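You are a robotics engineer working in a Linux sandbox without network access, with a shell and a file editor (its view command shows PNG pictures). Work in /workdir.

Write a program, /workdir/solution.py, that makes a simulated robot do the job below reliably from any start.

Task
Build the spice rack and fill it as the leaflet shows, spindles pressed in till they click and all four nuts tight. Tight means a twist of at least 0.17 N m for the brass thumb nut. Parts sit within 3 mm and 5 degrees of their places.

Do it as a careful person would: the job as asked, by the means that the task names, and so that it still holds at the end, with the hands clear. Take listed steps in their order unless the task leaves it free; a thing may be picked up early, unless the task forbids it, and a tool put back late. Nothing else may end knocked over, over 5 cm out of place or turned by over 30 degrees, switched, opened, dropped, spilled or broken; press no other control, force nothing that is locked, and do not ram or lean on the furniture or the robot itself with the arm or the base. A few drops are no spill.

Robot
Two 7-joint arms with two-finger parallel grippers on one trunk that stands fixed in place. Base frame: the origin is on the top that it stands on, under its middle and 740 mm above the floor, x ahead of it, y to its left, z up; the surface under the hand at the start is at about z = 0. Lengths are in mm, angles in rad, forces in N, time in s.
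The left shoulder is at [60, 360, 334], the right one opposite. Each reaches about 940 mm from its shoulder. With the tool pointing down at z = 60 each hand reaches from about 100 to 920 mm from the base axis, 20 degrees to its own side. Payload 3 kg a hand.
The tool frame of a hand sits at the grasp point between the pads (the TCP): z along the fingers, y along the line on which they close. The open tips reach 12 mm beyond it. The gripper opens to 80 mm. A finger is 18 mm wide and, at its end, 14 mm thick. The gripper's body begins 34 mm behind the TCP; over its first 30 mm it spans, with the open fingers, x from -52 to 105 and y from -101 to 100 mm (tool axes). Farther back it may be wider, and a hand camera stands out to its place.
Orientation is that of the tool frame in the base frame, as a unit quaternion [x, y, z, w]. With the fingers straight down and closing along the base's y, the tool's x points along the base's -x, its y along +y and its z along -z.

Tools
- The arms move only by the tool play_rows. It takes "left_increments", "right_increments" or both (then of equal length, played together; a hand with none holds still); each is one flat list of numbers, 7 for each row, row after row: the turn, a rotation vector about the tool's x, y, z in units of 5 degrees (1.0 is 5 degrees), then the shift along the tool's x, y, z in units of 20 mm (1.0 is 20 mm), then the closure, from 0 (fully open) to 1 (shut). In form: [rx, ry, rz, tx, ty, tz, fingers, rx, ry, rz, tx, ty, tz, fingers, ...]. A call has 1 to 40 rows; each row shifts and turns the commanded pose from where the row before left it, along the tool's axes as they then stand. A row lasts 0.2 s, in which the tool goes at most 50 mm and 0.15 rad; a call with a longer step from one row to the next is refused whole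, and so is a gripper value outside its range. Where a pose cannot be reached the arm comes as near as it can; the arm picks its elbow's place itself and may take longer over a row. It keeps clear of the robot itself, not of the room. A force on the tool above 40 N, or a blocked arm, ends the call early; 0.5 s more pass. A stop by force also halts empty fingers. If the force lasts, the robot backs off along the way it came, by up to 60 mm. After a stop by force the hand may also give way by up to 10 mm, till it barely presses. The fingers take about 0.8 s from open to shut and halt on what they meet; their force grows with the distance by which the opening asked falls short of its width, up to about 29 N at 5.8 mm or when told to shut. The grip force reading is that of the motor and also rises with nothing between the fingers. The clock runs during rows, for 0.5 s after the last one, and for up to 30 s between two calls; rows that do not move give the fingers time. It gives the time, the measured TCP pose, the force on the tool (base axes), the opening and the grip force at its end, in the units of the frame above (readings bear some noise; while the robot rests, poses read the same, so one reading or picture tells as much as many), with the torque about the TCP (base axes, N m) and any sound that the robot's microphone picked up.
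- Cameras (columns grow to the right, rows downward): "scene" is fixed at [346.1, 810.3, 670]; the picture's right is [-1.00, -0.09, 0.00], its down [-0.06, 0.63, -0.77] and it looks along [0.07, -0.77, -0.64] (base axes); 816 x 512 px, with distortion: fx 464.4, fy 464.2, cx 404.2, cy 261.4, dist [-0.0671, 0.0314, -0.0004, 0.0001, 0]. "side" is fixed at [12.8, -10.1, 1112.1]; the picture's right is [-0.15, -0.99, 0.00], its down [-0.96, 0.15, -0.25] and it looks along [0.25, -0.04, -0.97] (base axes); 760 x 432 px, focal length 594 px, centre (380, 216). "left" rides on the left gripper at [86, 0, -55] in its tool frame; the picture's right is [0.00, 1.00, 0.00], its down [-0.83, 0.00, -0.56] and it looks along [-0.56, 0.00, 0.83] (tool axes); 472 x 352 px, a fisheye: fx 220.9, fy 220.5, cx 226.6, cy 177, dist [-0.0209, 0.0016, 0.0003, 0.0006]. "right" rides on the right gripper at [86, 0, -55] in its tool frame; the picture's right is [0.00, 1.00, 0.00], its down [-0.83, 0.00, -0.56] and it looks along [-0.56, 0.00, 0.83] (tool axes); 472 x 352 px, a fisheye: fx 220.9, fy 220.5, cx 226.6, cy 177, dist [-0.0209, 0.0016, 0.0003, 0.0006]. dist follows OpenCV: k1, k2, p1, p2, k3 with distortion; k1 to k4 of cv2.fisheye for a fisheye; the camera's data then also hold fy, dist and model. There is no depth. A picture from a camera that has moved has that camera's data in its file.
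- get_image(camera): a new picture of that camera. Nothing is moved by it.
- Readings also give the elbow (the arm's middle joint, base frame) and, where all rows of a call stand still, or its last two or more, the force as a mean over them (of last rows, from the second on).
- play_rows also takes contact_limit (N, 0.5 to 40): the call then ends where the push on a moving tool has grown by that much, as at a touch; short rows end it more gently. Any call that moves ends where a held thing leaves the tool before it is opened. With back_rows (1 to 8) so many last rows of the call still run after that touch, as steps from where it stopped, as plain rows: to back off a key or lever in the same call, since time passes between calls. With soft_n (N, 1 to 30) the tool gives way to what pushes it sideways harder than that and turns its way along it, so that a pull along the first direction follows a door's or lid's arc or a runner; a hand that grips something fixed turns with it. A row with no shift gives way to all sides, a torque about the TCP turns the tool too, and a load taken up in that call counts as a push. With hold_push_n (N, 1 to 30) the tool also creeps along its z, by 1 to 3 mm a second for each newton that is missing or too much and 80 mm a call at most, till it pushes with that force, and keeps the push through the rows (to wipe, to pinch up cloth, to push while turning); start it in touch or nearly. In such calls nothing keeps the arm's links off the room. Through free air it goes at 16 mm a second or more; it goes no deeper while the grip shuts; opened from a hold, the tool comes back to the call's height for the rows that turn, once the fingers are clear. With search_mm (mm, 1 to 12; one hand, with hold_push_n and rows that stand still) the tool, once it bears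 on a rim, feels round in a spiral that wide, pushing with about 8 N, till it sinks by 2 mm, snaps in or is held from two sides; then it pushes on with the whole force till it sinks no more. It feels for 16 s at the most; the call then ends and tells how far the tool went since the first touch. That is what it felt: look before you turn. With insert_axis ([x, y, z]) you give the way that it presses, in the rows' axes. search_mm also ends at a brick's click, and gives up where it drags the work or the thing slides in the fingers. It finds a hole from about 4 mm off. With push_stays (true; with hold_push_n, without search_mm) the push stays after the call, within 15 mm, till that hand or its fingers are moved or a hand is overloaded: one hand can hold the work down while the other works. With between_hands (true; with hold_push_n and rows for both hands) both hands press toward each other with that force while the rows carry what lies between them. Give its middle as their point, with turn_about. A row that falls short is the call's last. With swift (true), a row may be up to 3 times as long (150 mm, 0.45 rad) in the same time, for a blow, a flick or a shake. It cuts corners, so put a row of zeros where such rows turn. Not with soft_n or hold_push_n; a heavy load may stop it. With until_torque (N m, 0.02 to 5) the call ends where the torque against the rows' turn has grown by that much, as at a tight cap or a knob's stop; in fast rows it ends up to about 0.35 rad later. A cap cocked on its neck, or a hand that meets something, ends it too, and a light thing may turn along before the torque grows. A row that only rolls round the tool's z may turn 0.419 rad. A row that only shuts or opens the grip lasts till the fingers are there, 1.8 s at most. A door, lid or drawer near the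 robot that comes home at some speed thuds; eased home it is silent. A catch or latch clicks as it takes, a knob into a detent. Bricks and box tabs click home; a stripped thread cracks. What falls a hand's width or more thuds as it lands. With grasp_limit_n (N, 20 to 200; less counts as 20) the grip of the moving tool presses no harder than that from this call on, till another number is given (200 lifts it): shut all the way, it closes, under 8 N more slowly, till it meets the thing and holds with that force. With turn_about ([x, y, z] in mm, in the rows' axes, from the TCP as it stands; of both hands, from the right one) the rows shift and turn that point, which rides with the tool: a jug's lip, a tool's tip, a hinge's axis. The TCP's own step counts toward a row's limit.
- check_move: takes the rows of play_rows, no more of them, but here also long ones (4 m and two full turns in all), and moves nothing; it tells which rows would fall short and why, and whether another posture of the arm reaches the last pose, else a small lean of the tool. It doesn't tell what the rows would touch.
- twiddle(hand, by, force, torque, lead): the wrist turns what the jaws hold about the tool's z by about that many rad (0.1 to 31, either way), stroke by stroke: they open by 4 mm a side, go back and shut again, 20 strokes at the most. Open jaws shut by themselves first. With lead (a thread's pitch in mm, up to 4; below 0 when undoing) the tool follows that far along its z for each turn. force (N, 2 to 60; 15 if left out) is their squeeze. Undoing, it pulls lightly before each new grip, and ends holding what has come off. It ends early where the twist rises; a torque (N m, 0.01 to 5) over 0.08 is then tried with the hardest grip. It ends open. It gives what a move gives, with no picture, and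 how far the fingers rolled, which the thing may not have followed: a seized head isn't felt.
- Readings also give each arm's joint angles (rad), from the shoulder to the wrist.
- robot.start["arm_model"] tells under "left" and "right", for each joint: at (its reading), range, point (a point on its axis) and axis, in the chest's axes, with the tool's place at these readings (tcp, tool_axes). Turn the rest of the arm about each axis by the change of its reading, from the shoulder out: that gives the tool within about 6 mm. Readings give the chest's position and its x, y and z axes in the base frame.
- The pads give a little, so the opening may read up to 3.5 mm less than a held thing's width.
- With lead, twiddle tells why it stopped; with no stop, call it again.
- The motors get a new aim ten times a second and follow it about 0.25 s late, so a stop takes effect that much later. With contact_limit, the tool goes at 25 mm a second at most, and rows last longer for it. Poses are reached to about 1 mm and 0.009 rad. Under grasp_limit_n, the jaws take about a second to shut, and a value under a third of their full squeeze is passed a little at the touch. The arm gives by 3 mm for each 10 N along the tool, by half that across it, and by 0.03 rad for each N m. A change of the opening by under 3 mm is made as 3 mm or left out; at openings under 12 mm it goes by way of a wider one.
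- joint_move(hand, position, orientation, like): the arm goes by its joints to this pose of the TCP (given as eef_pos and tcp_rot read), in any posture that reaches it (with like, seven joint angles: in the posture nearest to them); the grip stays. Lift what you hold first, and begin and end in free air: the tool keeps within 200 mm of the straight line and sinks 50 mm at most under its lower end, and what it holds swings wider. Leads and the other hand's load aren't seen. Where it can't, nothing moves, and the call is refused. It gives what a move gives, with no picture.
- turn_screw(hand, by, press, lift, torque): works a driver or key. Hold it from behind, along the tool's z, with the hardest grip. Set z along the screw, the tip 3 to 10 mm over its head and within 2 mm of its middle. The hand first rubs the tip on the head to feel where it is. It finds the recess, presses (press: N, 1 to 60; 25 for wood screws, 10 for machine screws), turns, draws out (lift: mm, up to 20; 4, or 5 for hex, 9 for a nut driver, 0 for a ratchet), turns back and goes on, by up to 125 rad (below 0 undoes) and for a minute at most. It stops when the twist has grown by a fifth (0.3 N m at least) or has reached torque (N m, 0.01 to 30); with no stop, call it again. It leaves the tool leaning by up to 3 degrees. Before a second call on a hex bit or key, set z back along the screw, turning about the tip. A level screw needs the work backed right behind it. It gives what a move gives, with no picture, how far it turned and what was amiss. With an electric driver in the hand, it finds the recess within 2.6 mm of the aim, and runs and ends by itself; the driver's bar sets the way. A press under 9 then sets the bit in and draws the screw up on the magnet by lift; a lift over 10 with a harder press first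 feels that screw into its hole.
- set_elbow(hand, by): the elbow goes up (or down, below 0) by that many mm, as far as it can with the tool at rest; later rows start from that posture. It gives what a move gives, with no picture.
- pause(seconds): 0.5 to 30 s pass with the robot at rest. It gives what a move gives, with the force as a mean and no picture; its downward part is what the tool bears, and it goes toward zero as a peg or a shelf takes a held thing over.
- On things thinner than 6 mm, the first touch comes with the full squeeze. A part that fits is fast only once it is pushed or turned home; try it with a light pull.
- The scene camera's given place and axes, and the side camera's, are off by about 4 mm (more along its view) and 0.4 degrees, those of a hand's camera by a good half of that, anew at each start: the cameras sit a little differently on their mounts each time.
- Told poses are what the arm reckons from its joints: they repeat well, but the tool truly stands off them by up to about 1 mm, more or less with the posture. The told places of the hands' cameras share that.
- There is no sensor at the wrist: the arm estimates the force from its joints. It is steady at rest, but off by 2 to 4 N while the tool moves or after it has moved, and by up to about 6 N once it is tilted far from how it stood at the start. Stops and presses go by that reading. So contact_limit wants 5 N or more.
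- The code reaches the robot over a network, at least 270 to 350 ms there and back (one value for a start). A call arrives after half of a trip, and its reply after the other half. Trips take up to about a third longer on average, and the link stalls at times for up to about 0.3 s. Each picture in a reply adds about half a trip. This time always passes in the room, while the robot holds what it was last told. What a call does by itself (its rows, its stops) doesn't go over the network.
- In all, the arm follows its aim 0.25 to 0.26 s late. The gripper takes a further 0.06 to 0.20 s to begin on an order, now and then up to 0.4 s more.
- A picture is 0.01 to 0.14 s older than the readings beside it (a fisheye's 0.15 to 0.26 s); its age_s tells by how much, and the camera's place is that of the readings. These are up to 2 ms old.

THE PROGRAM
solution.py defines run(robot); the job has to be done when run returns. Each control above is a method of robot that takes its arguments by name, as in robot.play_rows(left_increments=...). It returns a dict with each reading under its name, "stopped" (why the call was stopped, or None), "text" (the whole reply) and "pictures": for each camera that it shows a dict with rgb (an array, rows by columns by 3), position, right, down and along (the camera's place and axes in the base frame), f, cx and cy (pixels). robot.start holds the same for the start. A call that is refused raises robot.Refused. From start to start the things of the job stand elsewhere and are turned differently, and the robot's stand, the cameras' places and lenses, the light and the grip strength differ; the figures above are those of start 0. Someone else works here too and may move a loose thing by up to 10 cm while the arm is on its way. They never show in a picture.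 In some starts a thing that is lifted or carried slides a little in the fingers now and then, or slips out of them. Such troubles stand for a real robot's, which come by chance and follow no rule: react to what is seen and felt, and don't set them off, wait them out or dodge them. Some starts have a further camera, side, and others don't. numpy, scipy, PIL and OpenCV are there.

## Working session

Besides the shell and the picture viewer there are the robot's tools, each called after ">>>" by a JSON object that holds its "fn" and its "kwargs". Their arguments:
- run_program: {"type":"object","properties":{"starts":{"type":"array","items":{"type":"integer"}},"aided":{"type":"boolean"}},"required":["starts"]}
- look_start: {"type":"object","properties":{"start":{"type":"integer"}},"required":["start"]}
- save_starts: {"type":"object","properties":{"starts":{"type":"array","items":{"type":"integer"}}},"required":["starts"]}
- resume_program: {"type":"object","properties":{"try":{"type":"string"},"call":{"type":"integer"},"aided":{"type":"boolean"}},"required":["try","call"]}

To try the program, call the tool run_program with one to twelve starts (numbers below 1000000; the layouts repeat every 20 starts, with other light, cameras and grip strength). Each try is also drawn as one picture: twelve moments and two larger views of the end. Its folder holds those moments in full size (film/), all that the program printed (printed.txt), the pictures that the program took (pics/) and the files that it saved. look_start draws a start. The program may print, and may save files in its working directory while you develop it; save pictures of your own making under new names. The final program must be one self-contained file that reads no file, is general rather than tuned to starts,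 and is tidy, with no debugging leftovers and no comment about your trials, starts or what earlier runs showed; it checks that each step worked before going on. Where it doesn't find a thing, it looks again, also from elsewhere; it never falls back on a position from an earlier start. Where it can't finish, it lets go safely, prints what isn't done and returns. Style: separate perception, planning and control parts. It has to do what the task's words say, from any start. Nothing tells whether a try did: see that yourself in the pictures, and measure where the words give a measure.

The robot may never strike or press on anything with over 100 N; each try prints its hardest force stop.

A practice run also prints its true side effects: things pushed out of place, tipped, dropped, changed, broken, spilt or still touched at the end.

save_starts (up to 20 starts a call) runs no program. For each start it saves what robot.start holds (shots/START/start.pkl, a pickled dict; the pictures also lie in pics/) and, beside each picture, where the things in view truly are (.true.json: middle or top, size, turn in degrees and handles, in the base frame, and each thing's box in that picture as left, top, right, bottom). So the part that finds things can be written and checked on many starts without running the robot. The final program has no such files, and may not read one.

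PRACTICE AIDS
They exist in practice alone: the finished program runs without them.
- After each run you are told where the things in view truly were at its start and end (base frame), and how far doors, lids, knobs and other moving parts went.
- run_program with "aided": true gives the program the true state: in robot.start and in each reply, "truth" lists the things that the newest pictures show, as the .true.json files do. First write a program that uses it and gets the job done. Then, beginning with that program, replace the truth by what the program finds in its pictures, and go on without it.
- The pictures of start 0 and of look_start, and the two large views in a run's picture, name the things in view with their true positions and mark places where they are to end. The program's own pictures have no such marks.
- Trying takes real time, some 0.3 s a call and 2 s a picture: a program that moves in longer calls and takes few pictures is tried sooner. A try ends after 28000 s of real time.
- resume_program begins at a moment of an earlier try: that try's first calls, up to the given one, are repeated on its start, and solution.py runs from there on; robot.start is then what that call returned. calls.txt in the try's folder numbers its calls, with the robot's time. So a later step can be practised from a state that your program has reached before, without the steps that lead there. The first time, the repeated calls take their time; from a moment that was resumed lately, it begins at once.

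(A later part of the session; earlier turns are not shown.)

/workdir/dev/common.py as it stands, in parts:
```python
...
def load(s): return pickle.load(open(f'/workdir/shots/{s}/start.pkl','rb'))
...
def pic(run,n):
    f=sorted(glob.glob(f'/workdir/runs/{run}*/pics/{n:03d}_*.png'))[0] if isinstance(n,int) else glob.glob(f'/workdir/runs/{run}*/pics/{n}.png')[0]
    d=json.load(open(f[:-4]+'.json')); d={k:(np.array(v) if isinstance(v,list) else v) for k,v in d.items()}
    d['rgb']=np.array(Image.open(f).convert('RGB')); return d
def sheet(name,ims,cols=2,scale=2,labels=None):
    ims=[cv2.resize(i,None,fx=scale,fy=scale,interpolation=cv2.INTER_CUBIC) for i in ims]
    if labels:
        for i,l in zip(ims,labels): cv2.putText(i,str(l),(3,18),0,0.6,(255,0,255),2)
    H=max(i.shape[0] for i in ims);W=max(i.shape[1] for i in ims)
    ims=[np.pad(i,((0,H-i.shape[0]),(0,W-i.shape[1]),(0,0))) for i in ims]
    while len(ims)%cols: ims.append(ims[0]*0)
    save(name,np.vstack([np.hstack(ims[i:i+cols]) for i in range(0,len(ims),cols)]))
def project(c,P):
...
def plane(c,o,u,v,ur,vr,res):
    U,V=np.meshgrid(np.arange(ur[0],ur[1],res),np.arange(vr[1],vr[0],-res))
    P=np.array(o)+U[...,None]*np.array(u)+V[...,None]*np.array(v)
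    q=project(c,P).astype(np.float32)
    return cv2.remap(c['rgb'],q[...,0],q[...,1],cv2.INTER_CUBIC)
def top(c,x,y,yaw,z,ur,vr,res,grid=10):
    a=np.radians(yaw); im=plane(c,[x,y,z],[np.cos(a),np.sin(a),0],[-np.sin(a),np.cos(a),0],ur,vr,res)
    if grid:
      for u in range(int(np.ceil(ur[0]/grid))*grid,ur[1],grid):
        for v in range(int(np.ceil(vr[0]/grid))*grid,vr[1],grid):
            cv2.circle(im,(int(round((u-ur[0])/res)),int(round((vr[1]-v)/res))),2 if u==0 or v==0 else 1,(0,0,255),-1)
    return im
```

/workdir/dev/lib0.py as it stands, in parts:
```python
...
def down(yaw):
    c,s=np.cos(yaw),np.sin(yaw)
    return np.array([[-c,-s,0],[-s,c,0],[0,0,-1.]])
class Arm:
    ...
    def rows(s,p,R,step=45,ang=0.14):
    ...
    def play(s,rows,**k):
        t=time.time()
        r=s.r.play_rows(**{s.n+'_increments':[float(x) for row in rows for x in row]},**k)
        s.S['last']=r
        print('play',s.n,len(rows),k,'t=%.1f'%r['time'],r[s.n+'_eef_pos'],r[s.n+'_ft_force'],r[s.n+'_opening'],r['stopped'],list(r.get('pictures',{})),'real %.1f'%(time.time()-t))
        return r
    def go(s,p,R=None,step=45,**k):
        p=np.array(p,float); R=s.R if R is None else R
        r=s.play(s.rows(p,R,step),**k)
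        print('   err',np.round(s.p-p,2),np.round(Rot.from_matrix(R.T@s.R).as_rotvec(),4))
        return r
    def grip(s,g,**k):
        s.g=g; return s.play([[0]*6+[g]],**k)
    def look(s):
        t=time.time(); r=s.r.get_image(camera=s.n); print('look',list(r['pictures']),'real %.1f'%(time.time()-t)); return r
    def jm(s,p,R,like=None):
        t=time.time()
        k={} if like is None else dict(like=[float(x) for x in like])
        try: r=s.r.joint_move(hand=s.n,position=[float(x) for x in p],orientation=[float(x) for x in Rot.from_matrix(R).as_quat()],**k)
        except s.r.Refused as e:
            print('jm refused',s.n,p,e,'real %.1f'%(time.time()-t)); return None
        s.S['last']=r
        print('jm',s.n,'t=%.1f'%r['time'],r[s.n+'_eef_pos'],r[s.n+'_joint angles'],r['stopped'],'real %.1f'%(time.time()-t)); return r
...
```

View /workdir/dev/a.png

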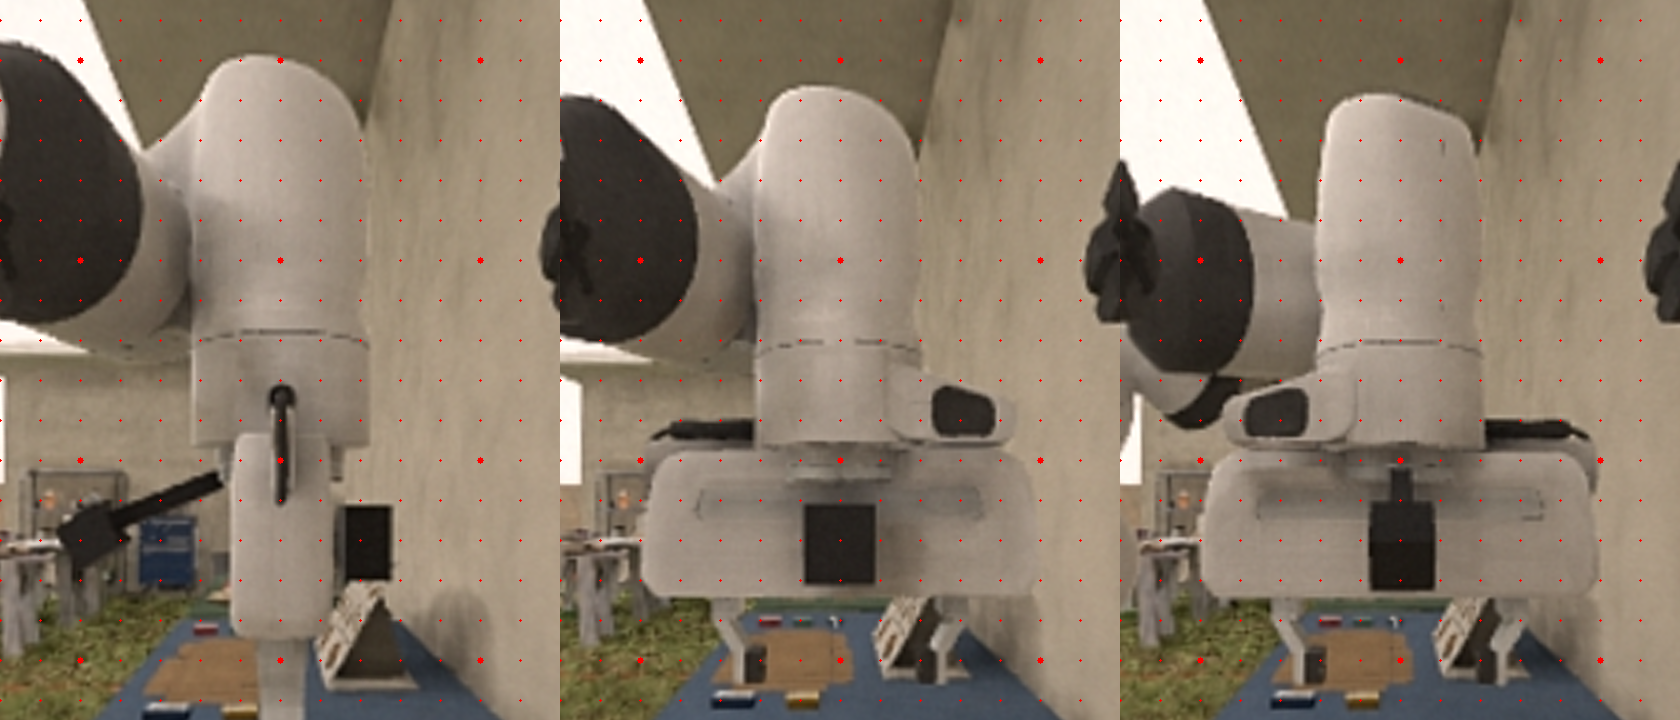

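View /workdir/dev/b.png

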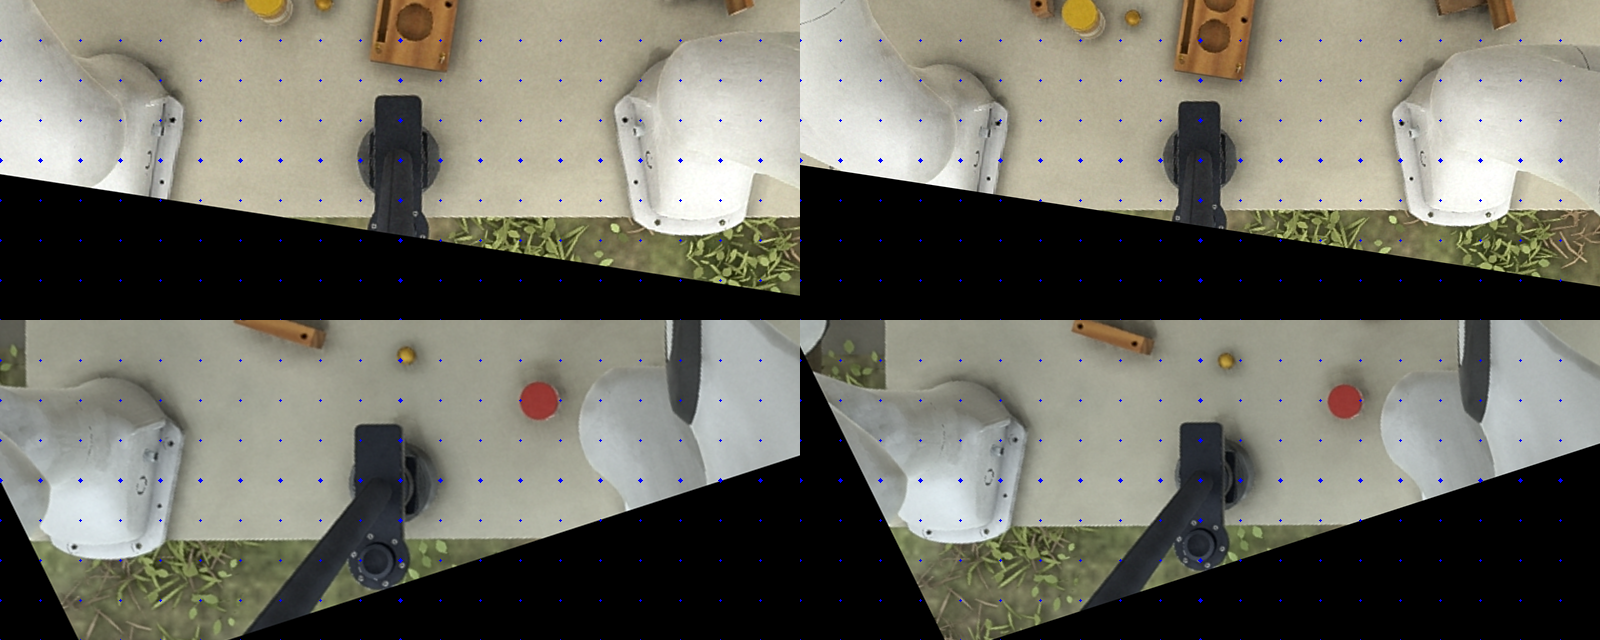

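```bash
mkdir -p /workdir/src; cd /workdir/dev; python3 -c "
from common import *
from scipy.spatial.transform import Rotation as Rot
for s in range(0,20,3):
    d=load(s)
    for h in ('left','right'):
        c=d['pictures'][h]; m=d['arm_model'][h]; R=np.array(m['tool_axes']).T; p=np.array(d[h+'_eef_pos'])
        print(s,h,np.round(R.T@(c['position']-p),1),np.round(R.T@c['along'],4),c['f'],c['fy'],c['cx'],c['cy'],c['dist'], m['range'][6])
"
cat > ../src/a_geometry.py <<'E'
"""Builds the spice rack of the leaflet and fills it.

The file has five parts: geometry and the shapes of the parts, perception, planning, control, and the
job itself. Lengths are in mm, angles in rad, poses are 4 x 4 matrices in the robot's base frame.
"""
import cv2
import numpy as np
from scipy.spatial.transform import Rotation


# ======================================================================================================
# Geometry
# ======================================================================================================

def pose(position=(0, 0, 0), rotation=None):
    result = np.eye(4)
    result[:3, 3] = position
    if rotation is not None:
        result[:3, :3] = rotation
    return result


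def shift(x=0.0, y=0.0, z=0.0):
    return pose((x, y, z))


def turn(x=0.0, y=0.0, z=0.0):
    return pose(rotation=Rotation.from_rotvec((x, y, z)).as_matrix())


def on_table(x, y, yaw=0.0, z=0.0):
    return shift(x, y, z) @ turn(z=yaw)


def inverse(frame):
    return pose(-frame[:3, :3].T @ frame[:3, 3], frame[:3, :3].T)


def carry(frame, points):
    """Points of a frame, given in its parent frame."""
    return np.asarray(points, float) @ frame[:3, :3].T + frame[:3, 3]


def yaw_of(frame):
    return np.arctan2(frame[1, 0], frame[0, 0])


def tilt_of(frame):
    return np.arccos(np.clip(frame[2, 2], -1, 1))


def rotation_vector(matrix):
    return Rotation.from_matrix(matrix).as_rotvec()


def apart(first, second):
    """Distance and angle between two poses."""
    step = inverse(first) @ second
    return np.linalg.norm(step[:3, 3]), np.linalg.norm(rotation_vector(step[:3, :3]))


def unit(vectors):
    return vectors / (np.linalg.norm(vectors, axis=-1, keepdims=True) + 1e-12)


class Solid:
    """A box, or a cylinder about its z, with the pose of its middle and its half sizes."""

    def __init__(self, frame, half, is_round=False, colour=None):
        self.frame, self.half, self.is_round, self.colour = frame, np.asarray(half, float), is_round, colour

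    def moved(self, frame):
        return Solid(frame @ self.frame, self.half, self.is_round, self.colour)

    def local(self, points):
        return (points - self.frame[:3, 3]) @ self.frame[:3, :3]

    def distance(self, points):
        """Signed distance of points from the surface."""
        p = np.abs(self.local(points))
        if self.is_round:
            a, b = np.hypot(p[..., 0], p[..., 1]) - self.half[0], p[..., 2] - self.half[2]
            return np.hypot(np.maximum(a, 0), np.maximum(b, 0)) + np.minimum(np.maximum(a, b), 0)
        p -= self.half
        deepest = np.maximum(np.maximum(p[..., 0], p[..., 1]), p[..., 2])
        np.maximum(p, 0, out=p)
        return np.sqrt(np.einsum('...i,...i', p, p)) + np.minimum(deepest, 0)

    def hit(self, eye, rays):
        """How far each ray from the eye goes till it meets the solid; infinite if it misses."""
        o, d = self.local(eye), rays @ self.frame[:3, :3]
        d = np.where(np.abs(d) < 1e-9, 1e-9, d)
        low, high = (-self.half - o) / d, (self.half - o) / d
        enter, leave = np.minimum(low, high).max(-1), np.maximum(low, high).min(-1)
        if self.is_round:
            a, b = (d[..., :2] ** 2).sum(-1), d[..., :2] @ o[:2]
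            square = b * b - a * (o[:2] @ o[:2] - self.half[0] ** 2)
            root = np.sqrt(np.maximum(square, 0))
            enter = np.where(square > 0, np.maximum(enter, (-b - root) / a), np.inf)
            leave = np.minimum(leave, (-b + root) / a)
        return np.where((enter < leave) & (enter > 0), enter, np.inf)

    def spheres(self, largest=12.0):
        """Spheres (x, y, z, radius) that fill the solid."""
        radius = self.half[0] if self.is_round else min(self.half.min(), largest)
        reach = np.maximum(self.half - radius, 0)
        grid = [np.linspace(-r, r, int(np.ceil(r / max(radius, 7.0) * 1.2)) + 1) for r in reach]
        centres = carry(self.frame, np.stack(np.meshgrid(*grid), -1).reshape(-1, 3))
        return np.column_stack([centres, np.full(len(centres), radius + 1.5)])


def box(x, y, z, colour=None):
    """A box from three ranges; a single number stands for a size about zero."""
    spans = np.array([(-s / 2, s / 2) if np.isscalar(s) else s for s in (x, y, z)], float)
    return Solid(pose(spans.mean(1)), (spans[:, 1] - spans[:, 0]) / 2, False, colour)


def cylinder(radius, z, colour=None, x=0.0, y=0.0):
    return Solid(shift(x, y, (z[0] + z[1]) / 2), (radius, radius, (z[1] - z[0]) / 2), True, colour)
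E
cat > ../src/d_kinematics.py <<'E'


# ======================================================================================================
# Planning: the arms' kinematics and bodies
# ======================================================================================================

def row_of(start, end, count, radius):
    return [(*p, radius) for p in np.linspace(start, end, count)]


def hand_spheres(opening):
    """The hand in the tool frame: fingers, body, cable box, camera and flange."""
    spheres = []
    for side in (-1, 1):
        y = side * (opening / 2 + 7)
        spheres += row_of((-3, y, 5), (-3, y, -11), 3, 7) + row_of((3, y, 5), (3, y, -11), 3, 7)
        spheres += [(0, y + side * 9, -25, 11)]
        spheres += row_of((side * 11, -91, -44), (side * 11, 91, -44), 15, 10.5)
        spheres += row_of((-40, side * 5, -52), (-40, side * 5, -66), 2, 14)
        spheres += [(0, side * 62, -122, 26)]
    spheres += row_of((0, -74, -76), (0, 74, -76), 7, 30)
    spheres += [(91, 0, -58, 22), (65, 0, -76, 10), (45, 0, -85, 10), (0, 0, -130, 46), (0, 0, -165, 46)]
    return np.array(spheres, float)


class Chain:
    """One arm's kinematics, for many postures at a time, and its links as spheres."""

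    def __init__(self, model, chest):
        self.zero = np.array(model['at'], float)
        self.low, self.high = np.array(model['range'], float).T
        self.points = np.array(model['point'], float) + chest
        self.axes = unit(np.array(model['axis'], float))
        axes = Rotation.from_matrix(np.array(model['tool_axes'], float).T).as_matrix()
        self.tool = pose(np.array(model['tcp'], float) + chest, axes)
        self.shoulder = self.points[0]
        self.sense = self.axes[0, 2]
        self.cross = np.array([np.cross(np.eye(3), a) for a in self.axes])
        self.links, self.body = self._link_spheres()
        x, y, height = self.shoulder
        self.stand = [cylinder(72, (0, 140), x=x, y=y), cylinder(58, (140, height), x=x, y=y),
                      box((x - 154, x), (y - 80, y + 80), (0, 110)), box((x - 130, x + 20), (y - 95, y + 95), (0, 35))]

    def _link_spheres(self):
        p, a = self.points, self.axes
        along = self.tool[:3, 2]
        forearm = unit(np.sign(a[4] @ (p[4] - p[3])) * a[4])
        upper = unit(p[2] - p[1])
        parts = [(0, row_of(p[1] - 72 * a[1], p[1] + 72 * a[1], 3, 60)),
                 (1, row_of(p[1] + 90 * upper, p[1] + 250 * upper, 4, 60)),
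                 (2, row_of(p[3] - 58 * a[3], p[3] + 58 * a[3], 3, 58)),
                 (3, row_of(p[4] - 310 * forearm, p[4] - 215 * forearm, 3, 60)),
                 (4, row_of(p[4] - 160 * forearm + 62 * a[5], p[4] - 55 * forearm + 85 * a[5], 3, 42)
                  + row_of(p[4], p[4] + 76 * a[5], 2, 54)),
                 (5, row_of(p[6], p[6] - 40 * along, 2, 47))]
        return (np.concatenate([[link] * len(s) for link, s in parts]), np.concatenate([s for _, s in parts]))

    def motions(self, postures):
        """For each posture, how each link has moved from the model's posture."""
        angles = (postures - self.zero)[:, :, None, None]
        steps = np.zeros(postures.shape + (4, 4))
        rotations = np.eye(3) + np.sin(angles) * self.cross + (1 - np.cos(angles)) * (self.cross @ self.cross)
        steps[..., :3, :3] = rotations
        steps[..., :3, 3] = self.points - np.einsum('njab,jb->nja', rotations, self.points)
        steps[..., 3, 3] = 1
        for joint in range(1, 7):
            steps[:, joint] = steps[:, joint - 1] @ steps[:, joint]
        return steps

    def forward(self, postures):
        return self.motions(np.atleast_2d(postures))[:, 6] @ self.tool

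    def spheres(self, postures, hand):
        """Centres of the links' spheres and of the hand's, for each posture."""
        motions = self.motions(np.atleast_2d(postures))
        frames = motions[:, self.links]
        links = np.einsum('nsab,sb->nsa', frames[..., :3, :3], self.body[:, :3]) + frames[..., :3, 3]
        tools = motions[:, 6] @ self.tool
        return links, hand[:, :3] @ tools[:, :3, :3].transpose(0, 2, 1) + tools[:, None, :3, 3]

    def solve(self, goals, seeds, rounds=30):
        """Postures near the seeds that put the tool at the goals, and which of them do."""
        postures = np.array(seeds, float)
        for _ in range(rounds + 1):
            motions = self.motions(postures)
            tools = motions[:, 6] @ self.tool
            miss = np.hstack([(goals[:, :3, 3] - tools[:, :3, 3]) / 300,
                              rotation_vector(goals[:, :3, :3] @ tools[:, :3, :3].transpose(0, 2, 1))])
            reached = np.abs(miss).max(1) < 1e-3
            if reached.all():
                break
            axes = np.einsum('njab,jb->nja', motions[..., :3, :3], self.axes)
            points = np.einsum('njab,jb->nja', motions[..., :3, :3], self.points) + motions[..., :3, 3]
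            columns = np.concatenate([np.cross(axes, tools[:, None, :3, 3] - points) / 300, axes], 2)
            gram = columns.transpose(0, 2, 1) @ columns + 2e-3 * np.eye(6)
            step = (columns @ np.linalg.solve(gram, miss[..., None]))[..., 0]
            step /= np.maximum(np.abs(step).max(1, keepdims=True) / 0.45, 1)
            postures = np.clip(postures + step, self.low + 0.04, self.high - 0.04)
        return postures, reached

    def seeds(self, goals, swivel=0.0, roll=0.0):
        """Elbow-up postures that face the goals, with the elbow swung and the forearm rolled as asked."""
        wrists = goals[:, :3, 3] - 207 * goals[:, :3, 2] - self.shoulder
        bearing = np.arctan2(wrists[:, 1], wrists[:, 0])
        stretch = np.clip((np.hypot(wrists[:, 0], wrists[:, 1]) - 300) / 500, 0, 1)
        postures = np.zeros((len(goals), 7))
        postures[:, 0] = self.sense * bearing - 0.8 * swivel
        postures[:, 1] = -0.2 + 1.1 * stretch
        postures[:, 2] = swivel
        postures[:, 3] = 2.7 - 1.5 * stretch
        postures[:, 4] = roll
        postures[:, 5] = 0.5 + 0.5 * stretch if abs(roll) < 2 else -0.2
        across = np.einsum('nab,na->nb', self.forward(postures)[:, :3, :3], goals[:, :3, 0])
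        spin = np.arctan2(across[:, 1], across[:, 0]) * np.sign(self.axes[6] @ self.tool[:3, 2])
        middle = (self.low[6] + self.high[6]) / 2
        postures[:, 6] = (spin - middle + np.pi) % (2 * np.pi) - np.pi + middle
        return np.clip(postures, self.low + 0.05, self.high - 0.05)

    def slack(self, postures):
        return np.minimum(postures - self.low, self.high - postures)
E
cat ../src/a_geometry.py ../src/d_kinematics.py lib0.py > ../solution.py; cat >> ../solution.py <<'E'
def run(robot):
    S={'last':robot.start}
    L,R=Arm(robot,'left',S),Arm(robot,'right',S)
    ch={h:Chain(robot.start['arm_model'][h],np.array(robot.start['chest position'])) for h in('left','right')}
    def q(A): return np.array(S['last'][A.n+'_joint angles'])
    def to(A,p,Rm,sw=0):
        G=pose(p,Rm)[None]; Q,ok=ch[A.n].solve(G,ch[A.n].seeds(G,sw)); print('ik',np.round(Q[0],3),ok)
        A.jm(p,Rm,Q[0]); print('  fk-read',np.round(ch[A.n].forward(q(A))[0,:3,3]-A.p,2),'err',np.round(A.p-p,2))
    L.go(L.p+[0,0,100]); to(L,[400,400,400],down(0))
    to(R,[350,-50,200],down(0.5))
    for sw in (0.7,-0.7):
        to(R,[350,-50,200],down(0.5),sw)
        R.go([350,-50,150]); print(q(R))
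        R.go([350,-50,200]); print(q(R))
    to(R,[350,-50,200],down(0.5))
    tgt=np.array([300,0,150.])
    for i in range(4): R.go(tgt,down(0))
    for i in range(3): R.play([[0]*7])
    for i in range(5): R.play([[0,0,0,0.015,0,0,0]])
    for i in range(5): R.play([[0,0,0,-0.015,0,0,0]])
    for i in range(4):
        R.play([[0,0,0.035,0,0,0,0]]); print(S['last']['right_tcp_rot'],q(R))
    R.go(tgt+[0,0,40]);R.go(tgt,step=5);R.go(tgt+[0,0,40]);R.go(tgt,step=2)
    R.play(R.rows(tgt+[30,30,0],down(0.2))+[[0]*7]*5); print(S['last']['right_tcp_rot'])
    for i in range(3):
        c=R.look()['pictures']['right']; print(c['position'],c['along'],c['right'])
    r=robot.pause(seconds=1); print(r['right_eef_pos'],r['right_ft_force'])
    for g in (0.5,0.75,0.9,1,0.6,0): R.grip(g); print(S['last']['right_grip_force'])
E
```

```text
0 left [ 85.8   0.1 -54.5] [-5.613e-01  2.000e-04  8.276e-01] 220.9 220.5 226.6 177.0 [-0.0209  0.0016  0.0003  0.0006] [-3.64774, 2.07694]
0 right [ 85.2  -0.2 -54.9] [-5.613e-01  4.000e-04  8.276e-01] 220.9 220.5 226.6 177.0 [-0.0209  0.0016  0.0003  0.0006] [-3.64774, 2.07694]
3 left [ 85.4   0.  -54.9] [-0.5624  0.0012  0.8268] 220.9 220.5 226.6 177.0 [-0.0209  0.0016  0.0003  0.0006] [-3.64774, 2.07694]
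3 right [ 85.1  -0.  -54.8] [-0.5623  0.0012  0.8268] 220.9 220.5 226.6 177.0 [-0.0209  0.0016  0.0003  0.0006] [-3.64774, 2.07694]
6 left [ 85.2   0.1 -54.4] [-0.5628 -0.0013  0.8266] 220.9 220.5 226.6 177.0 [-0.0209  0.0016  0.0003  0.0006] [-3.64774, 2.07694]
6 right [ 85.2  -0.1 -54.4] [-0.5633 -0.0012  0.8262] 220.9 220.5 226.6 177.0 [-0.0209  0.0016  0.0003  0.0006] [-3.64774, 2.07694]
9 left [ 85.5  -0.1 -54.7] [-5.630e-01  3.000e-04  8.265e-01] 220.9 220.5 226.6 177.0 [-0.0209  0.0016  0.0003  0.0006] [-3.64774, 2.07694]
9 right [ 85.6  -0.7 -54.5] [-5.626e-01  5.000e-04  8.267e-01] 220.9 220.5 226.6 177.0 [-0.0209  0.0016  0.0003  0.0006] [-3.64774, 2.07694]
12 left [ 85.8  -0.1 -54.7] [-5.625e-01  7.000e-04  8.268e-01] 220.9 220.5 226.6 177.0 [-0.0209  0.0016  0.0003  0.0006] [-3.64774, 2.07694]
12 right [ 85.3  -0.6 -54.5] [-5.623e-01  8.000e-04  8.270e-01] 220.9 220.5 226.6 177.0 [-0.0209  0.0016  0.0003  0.0006] [-3.64774, 2.07694]
15 left [ 85.3  -0.1 -54.9] [-5.625e-01  2.000e-04  8.269e-01] 220.9 220.5 226.6 177.0 [-0.0209  0.0016  0.0003  0.0006] [-3.64774, 2.07694]
15 right [ 85.2  -0.5 -54.8] [-5.624e-01 -4.000e-04  8.268e-01] 220.9 220.5 226.6 177.0 [-0.0209  0.0016  0.0003  0.0006] [-3.64774, 2.07694]
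18 left [ 85.7  -0.2 -54.6] [-0.5617 -0.0017  0.8274] 220.9 220.5 226.6 177.0 [-0.0209  0.0016  0.0003  0.0006] [-3.64774, 2.07694]
18 right [ 85.9  -0.5 -54.4] [-0.5613 -0.0017  0.8276] 220.9 220.5 226.6 177.0 [-0.0209  0.0016  0.0003  0.0006] [-3.64774, 2.07694]
```

>>> {"fn": "run_program", "kwargs": {"starts": [0]}}

```text
start 0: the program ran to its end; ended at 64 s after 46 calls; force stops 0; side effects: none; picture: runs/004_start0/film.png
truly, at the start (base frame, mm): rack shelf board middle [252.0, -32.0, 45.0], turned -9.0 degrees; end board middle [244.0, 220.0, 25.0], turned 98.0 degrees; end board middle [356.0, -181.0, 25.0], turned -16.0 degrees; bored rail middle [462.0, 412.0, 5.0], turned -168.0 degrees; grooved rail middle [365.0, 300.0, 5.0], turned 14.0 degrees; back board middle [288.0, -383.0, 46.0], turned 14.0 degrees; paprika jar middle [472.0, -438.0, 46.0], turned -28.0 degrees; turmeric jar middle [189.0, 154.0, 46.0], turned 121.0 degrees; oregano jar middle [385.0, -507.0, 46.0], turned 46.0 degrees; pepper jar middle [412.0, -283.0, 46.0], turned -167.0 degrees; gallery spindle middle [228.0, -348.0, 40.0], turned -76.0 degrees; gallery spindle middle [277.0, -336.0, 40.0], turned -76.0 degrees; gallery spindle middle [326.0, -325.0, 40.0], turned -76.0 degrees; brass thumb nut middle [365.0, 78.0, 9.0], turned 70.0 degrees; brass thumb nut middle [433.0, 57.0, 9.0], turned -80.0 degrees; brass thumb nut middle [195.0, 93.0, 9.0], turned 92.0 degrees
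truly, at the end (base frame, mm): rack shelf board middle [252.0, -32.0, 45.0], turned -9.0 degrees; end board middle [244.0, 220.0, 25.0], turned 98.0 degrees; end board middle [356.0, -181.0, 25.0], turned -16.0 degrees; bored rail middle [462.0, 412.0, 5.0], turned -168.0 degrees; grooved rail middle [365.0, 300.0, 5.0], turned 14.0 degrees; back board middle [288.0, -383.0, 46.0], turned 14.0 degrees; paprika jar middle [472.0, -438.0, 46.0], turned -28.0 degrees; turmeric jar middle [189.0, 154.0, 46.0], turned 121.0 degrees; oregano jar middle [385.0, -507.0, 46.0], turned 46.0 degrees; pepper jar middle [412.0, -283.0, 46.0], turned -167.0 degrees; gallery spindle middle [228.0, -348.0, 40.0], turned -76.0 degrees; gallery spindle middle [277.0, -336.0, 40.0], turned -76.0 degrees; gallery spindle middle [326.0, -325.0, 40.0], turned -76.0 degrees; brass thumb nut middle [365.0, 78.0, 9.0], turned 70.0 degrees; brass thumb nut middle [433.0, 57.0, 9.0], turned -80.0 degrees; brass thumb nut middle [195.0, 93.0, 9.0], turned 92.0 degrees
0.5, 149.8] [0.7, 0.4, -0.3] 80.0 None [] real 0.3
play right 1 {} t=34.0 [298.7, 0.5, 149.8] [0.8, 0.4, -0.1] 80.0 None [] real 0.2
play right 1 {} t=35.0 [298.7, 0.5, 149.8] [0.9, 0.5, -0.3] 80.0 None [] real 0.3
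play right 1 {} t=36.0 [298.7, 0.5, 149.8] [0.6, 0.4, -0.3] 80.0 None [] real 0.3
play right 1 {} t=37.0 [299.7, 0.5, 149.5] [0.4, 0.5, -0.4] 80.0 None [] real 0.6
play right 1 {} t=38.0 [299.7, 0.5, 149.5] [0.3, 0.6, -0.5] 80.0 None [] real 0.2
[0.0, 1.0, -0.002, 0.003] [ 0.845  0.003  0.14   2.621 -0.016  0.517  0.998]
play right 1 {} t=39.0 [299.7, 0.5, 149.5] [0.4, 0.5, -0.4] 80.0 None [] real 0.2
[0.0, 1.0, -0.002, 0.003] [ 0.845  0.003  0.14   2.621 -0.016  0.517  0.998]
play right 1 {} t=40.1 [299.7, 0.5, 149.5] [0.4, 0.8, -0.4] 80.0 None [] real 0.2
[0.004, 1.0, -0.002, 0.003] [ 0.845  0.003  0.14   2.621 -0.016  0.517  1.007]
play right 1 {} t=41.1 [299.7, 0.5, 149.5] [0.3, 0.7, -0.4] 80.0 None [] real 0.2
[0.004, 1.0, -0.002, 0.003] [ 0.845  0.003  0.14   2.621 -0.016  0.517  1.007]
play right 1 {} t=42.1 [299.6, -0.5, 190.5] [1.5, -0.3, -1.2] 80.0 None [] real 0.6
   err [-0.4 -0.5  0.5] [0. 0. 0.]
play right 9 {} t=44.7 [300.2, 0.4, 149.4] [0.0, -0.4, -0.1] 80.0 None [] real 0.6
   err [ 0.2  0.4 -0.6] [ 0.002 -0.    -0.   ]
play right 1 {} t=45.7 [299.4, -0.4, 190.9] [0.0, -0.9, -1.3] 80.0 None [] real 0.3
   err [-0.6 -0.4  0.9] [-0.002  0.     0.   ]
play right 21 {} t=50.8 [299.6, -0.6, 150.3] [-0.5, 0.4, -1.4] 80.0 None [] real 1.0
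   err [-0.4 -0.6  0.3] [ 0.002 -0.    -0.   ]
play right 7 {} t=53.0 [330.9, 30.2, 150.6] [-0.8, 0.7, -2.1] 80.0 None [] real 0.8
[-0.099, 0.995, 0.001, -0.002]
look ['right'] real 0.6
[247.5  13.6 205.7] [ 0.5465  0.113  -0.8299] [-0.1956  0.9806  0.0047]
look ['right'] real 0.6
[247.5  13.6 205.6] [ 0.5465  0.113  -0.8299] [-0.1956  0.9806  0.0047]
look ['right'] real 0.6
[247.5  13.6 205.6] [ 0.5464  0.113  -0.8299] [-0.1956  0.9806  0.0047]
[330.9, 30.2, 150.6] [-0.9, 0.7, -2.1]
play right 1 {} t=57.7 [330.9, 30.2, 150.6] [-0.7, 0.7, -2.1] 40.0 None [] real 0.6
0.0
play right 1 {} t=58.9 [330.9, 30.2, 150.6] [-0.8, 0.6, -2.1] 19.9 None [] real 0.3
0.0
play right 1 {} t=60.1 [330.9, 30.2, 150.6] [-0.7, 0.6, -2.0] 7.9 None [] real 0.3
0.1
play right 1 {} t=61.3 [330.9, 30.2, 150.5] [-0.8, 0.6, -2.2] 0.0 None [] real 0.3
22.5
play right 1 {} t=62.7 [330.9, 30.2, 150.5] [-0.8, 0.5, -2.2] 31.9 None [] real 0.8
0.1
play right 1 {} t=64.1 [330.9, 30.2, 150.5] [-0.7, 0.7, -2.1] 80.0 None [] real 0.3
0.1
```

```bash
cd /workdir/runs/004_start0; sed -e 's/None \[\] real.*//' -e 's/play right//' printed.txt | head -90
```

```text
play left 3 {} t=1.4 [696.5, 45.0, 391.7] [0.5, -0.9, 1.0] 80.0 
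   err [ 0.1  0.3 -0.7] [0. 0. 0.]
ik [-0.117 -0.691  0.     2.533  0.     1.3   -0.117] [ True]
jm left t=4.6 [400.2, 400.2, 399.8] [-0.11, -0.689, -0.003, 2.531, -0.007, 1.3, -0.115] None real 0.7
  fk-read [ 0.29 -0.29  0.42] err [ 0.2  0.2 -0.2]
ik [ 0.818 -0.148  0.     2.627  0.     0.663  0.318] [ True]
jm right t=6.9 [349.7, -50.2, 199.8] [0.782, -0.148, 0.038, 2.627, 0.007, 0.663, 0.316] None real 0.6
  fk-read [0.01 0.04 0.11] err [-0.3 -0.2 -0.2]
ik [ 0.139 -0.19   0.699  2.623  0.196  0.673  0.176] [ True]
jm right t=9.0 [350.2, -50.1, 199.7] [0.169, -0.185, 0.667, 2.623, 0.185, 0.672, 0.183] None real 0.9
  fk-read [ 0.23 -0.    0.42] err [ 0.2 -0.1 -0.3]
 2 {} t=10.2 [349.7, -49.6, 150.2] [0.9, -0.5, -0.4] 80.0 
   err [-0.3  0.4  0.2] [ 0.0019  0.0005 -0.0019]
[ 0.131 -0.024  0.695  2.648  0.033  0.513  0.295]
 2 {} t=11.4 [349.4, -51.0, 199.5] [-0.3, 1.3, -0.8] 80.0 
   err [-0.6 -1.  -0.5] [-0.0014 -0.0024  0.    ]
[ 0.171 -0.188  0.667  2.627  0.19   0.67   0.178]
ik [ 1.498 -0.19  -0.698  2.623 -0.195  0.673  0.461] [ True]
jm right t=14.6 [350.2, -50.1, 199.9] [1.429, -0.182, -0.628, 2.627, -0.18, 0.667, 0.454] None real 0.7
  fk-read [-0.24 -0.38 -0.14] err [ 0.2 -0.1 -0.1]
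 2 {} t=15.8 [349.6, -49.3, 150.2] [1.3, 1.5, -0.8] 80.0 
   err [-0.4  0.7  0.2] [-0.0064  0.0087 -0.0082]
[ 1.457 -0.023 -0.642  2.646 -0.019  0.515  0.328]
 2 {} t=17.0 [349.3, -50.5, 199.7] [-0.7, 1.0, -1.9] 80.0 
   err [-0.7 -0.5 -0.3] [ 0.0005 -0.0019 -0.    ]
[ 1.41  -0.182 -0.609  2.627 -0.162  0.67   0.433]
ik [ 0.818 -0.148  0.     2.627  0.     0.663  0.318] [ True]
jm right t=19.1 [350.5, -50.0, 200.2] [0.803, -0.15, 0.016, 2.628, -0.002, 0.658, 0.323] None real 0.5
  fk-read [0.1  0.18 0.64] err [0.5 0.  0.2]
 4 {} t=20.8 [298.4, -0.5, 150.0] [1.4, -1.7, -0.6] 80.0 
   err [-1.6 -0.5  0. ] [ 0.008  0.002 -0.004]
 1 {} t=21.8 [300.6, 0.5, 150.1] [0.5, -1.5, 0.0] 80.0 
   err [0.6 0.5 0.1] [-0.004  0.004  0.   ]
 1 {} t=22.8 [300.4, -0.5, 150.1] [0.4, -1.5, -0.2] 80.0 
   err [ 0.4 -0.5  0.1] [-0.004  0.004  0.   ]
 1 {} t=23.8 [299.7, 0.7, 149.9] [0.7, 0.1, -0.7] 80.0 
   err [-0.3  0.7 -0.1] [ 0.004 -0.006  0.   ]
 1 {} t=24.8 [299.7, 0.5, 149.8] [0.9, 0.0, -0.7] 80.0 
 1 {} t=25.8 [299.7, 0.6, 149.8] [0.9, 0.0, -0.7] 80.0 
 1 {} t=26.9 [299.7, 0.6, 149.8] [0.8, 0.0, -0.8] 80.0 
 1 {} t=27.9 [299.7, 0.6, 149.8] [0.7, 0.1, -0.7] 80.0 
 1 {} t=28.9 [298.6, 0.3, 149.7] [1.0, 0.1, -0.5] 80.0 
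 1 {} t=29.9 [298.7, 0.4, 149.7] [0.8, 0.0, -0.6] 80.0 
 1 {} t=30.9 [298.7, 0.4, 149.7] [0.8, 0.2, -0.6] 80.0 
 1 {} t=31.9 [297.6, 0.3, 149.7] [1.1, 0.2, -0.3] 80.0 
 1 {} t=33.0 [298.8, 0.5, 149.8] [0.7, 0.4, -0.3] 80.0 
 1 {} t=34.0 [298.7, 0.5, 149.8] [0.8, 0.4, -0.1] 80.0 
 1 {} t=35.0 [298.7, 0.5, 149.8] [0.9, 0.5, -0.3] 80.0 
 1 {} t=36.0 [298.7, 0.5, 149.8] [0.6, 0.4, -0.3] 80.0 
 1 {} t=37.0 [299.7, 0.5, 149.5] [0.4, 0.5, -0.4] 80.0 
 1 {} t=38.0 [299.7, 0.5, 149.5] [0.3, 0.6, -0.5] 80.0 
[0.0, 1.0, -0.002, 0.003] [ 0.845  0.003  0.14   2.621 -0.016  0.517  0.998]
 1 {} t=39.0 [299.7, 0.5, 149.5] [0.4, 0.5, -0.4] 80.0 
[0.0, 1.0, -0.002, 0.003] [ 0.845  0.003  0.14   2.621 -0.016  0.517  0.998]
 1 {} t=40.1 [299.7, 0.5, 149.5] [0.4, 0.8, -0.4] 80.0 
[0.004, 1.0, -0.002, 0.003] [ 0.845  0.003  0.14   2.621 -0.016  0.517  1.007]
 1 {} t=41.1 [299.7, 0.5, 149.5] [0.3, 0.7, -0.4] 80.0 
[0.004, 1.0, -0.002, 0.003] [ 0.845  0.003  0.14   2.621 -0.016  0.517  1.007]
 1 {} t=42.1 [299.6, -0.5, 190.5] [1.5, -0.3, -1.2] 80.0 
   err [-0.4 -0.5  0.5] [0. 0. 0.]
 9 {} t=44.7 [300.2, 0.4, 149.4] [0.0, -0.4, -0.1] 80.0 
   err [ 0.2  0.4 -0.6] [ 0.002 -0.    -0.   ]
 1 {} t=45.7 [299.4, -0.4, 190.9] [0.0, -0.9, -1.3] 80.0 
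   err [-0.6 -0.4  0.9] [-0.002  0.     0.   ]
 21 {} t=50.8 [299.6, -0.6, 150.3] [-0.5, 0.4, -1.4] 80.0 
   err [-0.4 -0.6  0.3] [ 0.002 -0.    -0.   ]
 7 {} t=53.0 [330.9, 30.2, 150.6] [-0.8, 0.7, -2.1] 80.0 
[-0.099, 0.995, 0.001, -0.002]
look ['right'] real 0.6
[247.5  13.6 205.7] [ 0.5465  0.113  -0.8299] [-0.1956  0.9806  0.0047]
look ['right'] real 0.6
[247.5  13.6 205.6] [ 0.5465  0.113  -0.8299] [-0.1956  0.9806  0.0047]
look ['right'] real 0.6
[247.5  13.6 205.6] [ 0.5464  0.113  -0.8299] [-0.1956  0.9806  0.0047]
[330.9, 30.2, 150.6] [-0.9, 0.7, -2.1]
 1 {} t=57.7 [330.9, 30.2, 150.6] [-0.7, 0.7, -2.1] 40.0 
0.0
 1 {} t=58.9 [330.9, 30.2, 150.6] [-0.8, 0.6, -2.1] 19.9 
0.0
 1 {} t=60.1 [330.9, 30.2, 150.6] [-0.7, 0.6, -2.0] 7.9 
0.1
 1 {} t=61.3 [330.9, 30.2, 150.5] [-0.8, 0.6, -2.2] 0.0 
22.5
 1 {} t=62.7 [330.9, 30.2, 150.5] [-0.8, 0.5, -2.2] 31.9 
0.1
 1 {} t=64.1 [330.9, 30.2, 150.5] [-0.7, 0.7, -2.1] 80.0 
0.1
```

```bash
cd /workdir/dev; cat >> common.py <<'E'
from scipy.optimize import least_squares
def tri(obs):
    r=least_squares(lambda P:np.concatenate([project(c,P)-np.array(u) for c,u in obs]),[300,0,50.])
    return np.round(r.x,1),np.round(np.abs(r.fun).max(),1)
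def onz(c,u,z):
    r=least_squares(lambda P:project(c,[P[0],P[1],z])-np.array(u),c['position'][:2]+c['along'][:2]*100); return np.round(r.x,1)
E
python3 -c "
from common import *
p=load(0)['pictures']
sc=lambda x,y:(200+x/4-.4,100+y/4-.4); sd=lambda x,y:(160+x/3-.33,y/3-.33); lf=lambda x,y:(471-x/3+.33,351-y/3+.33)
BL=tri([(p['scene'],sc(515,940)),(p['side'],sd(170,365))]);BR=tri([(p['scene'],sc(700,448)),(p['side'],sd(797,318))])
TL=tri([(p['scene'],sc(80,442)),(p['left'],lf(55,466))])
print(BL,BR,TL, onz(p['scene'],sc(135,893),2))
u=BR[0]-BL[0];print(np.linalg.norm(u),np.degrees(np.arctan2(u[1],u[0]))); u/=np.linalg.norm(u)
v=TL[0]-BL[0];print(np.linalg.norm(v),v@u,np.degrees(np.arcsin(v[2]/np.linalg.norm(v)))); v-=u*(u@v); v/=np.linalg.norm(v)
o=(BL[0]+BR[0])/2
ims=[plane(c,o,u,v,(-220,220),(-20,340),0.6) for c in (p['side'],pic('002',6),p['scene'])]
ims.append(top(p['side'],288,-383,14,16,(-150,150),(-120,120),0.41))
sheet('a.png',ims,2,1)
"
```

```text
(array([538.7, 241.4,   9.5]), np.float64(0.6)) (array([ 508.2, -177.7,   11.2]), np.float64(0.6)) (array([684.5, 229.9, 268.6]), np.float64(3.2)) [735.1 222.1]
420.21179183835386 -94.16236212788752
297.52764577430446 1.9352622077602737 60.55680164300065
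```

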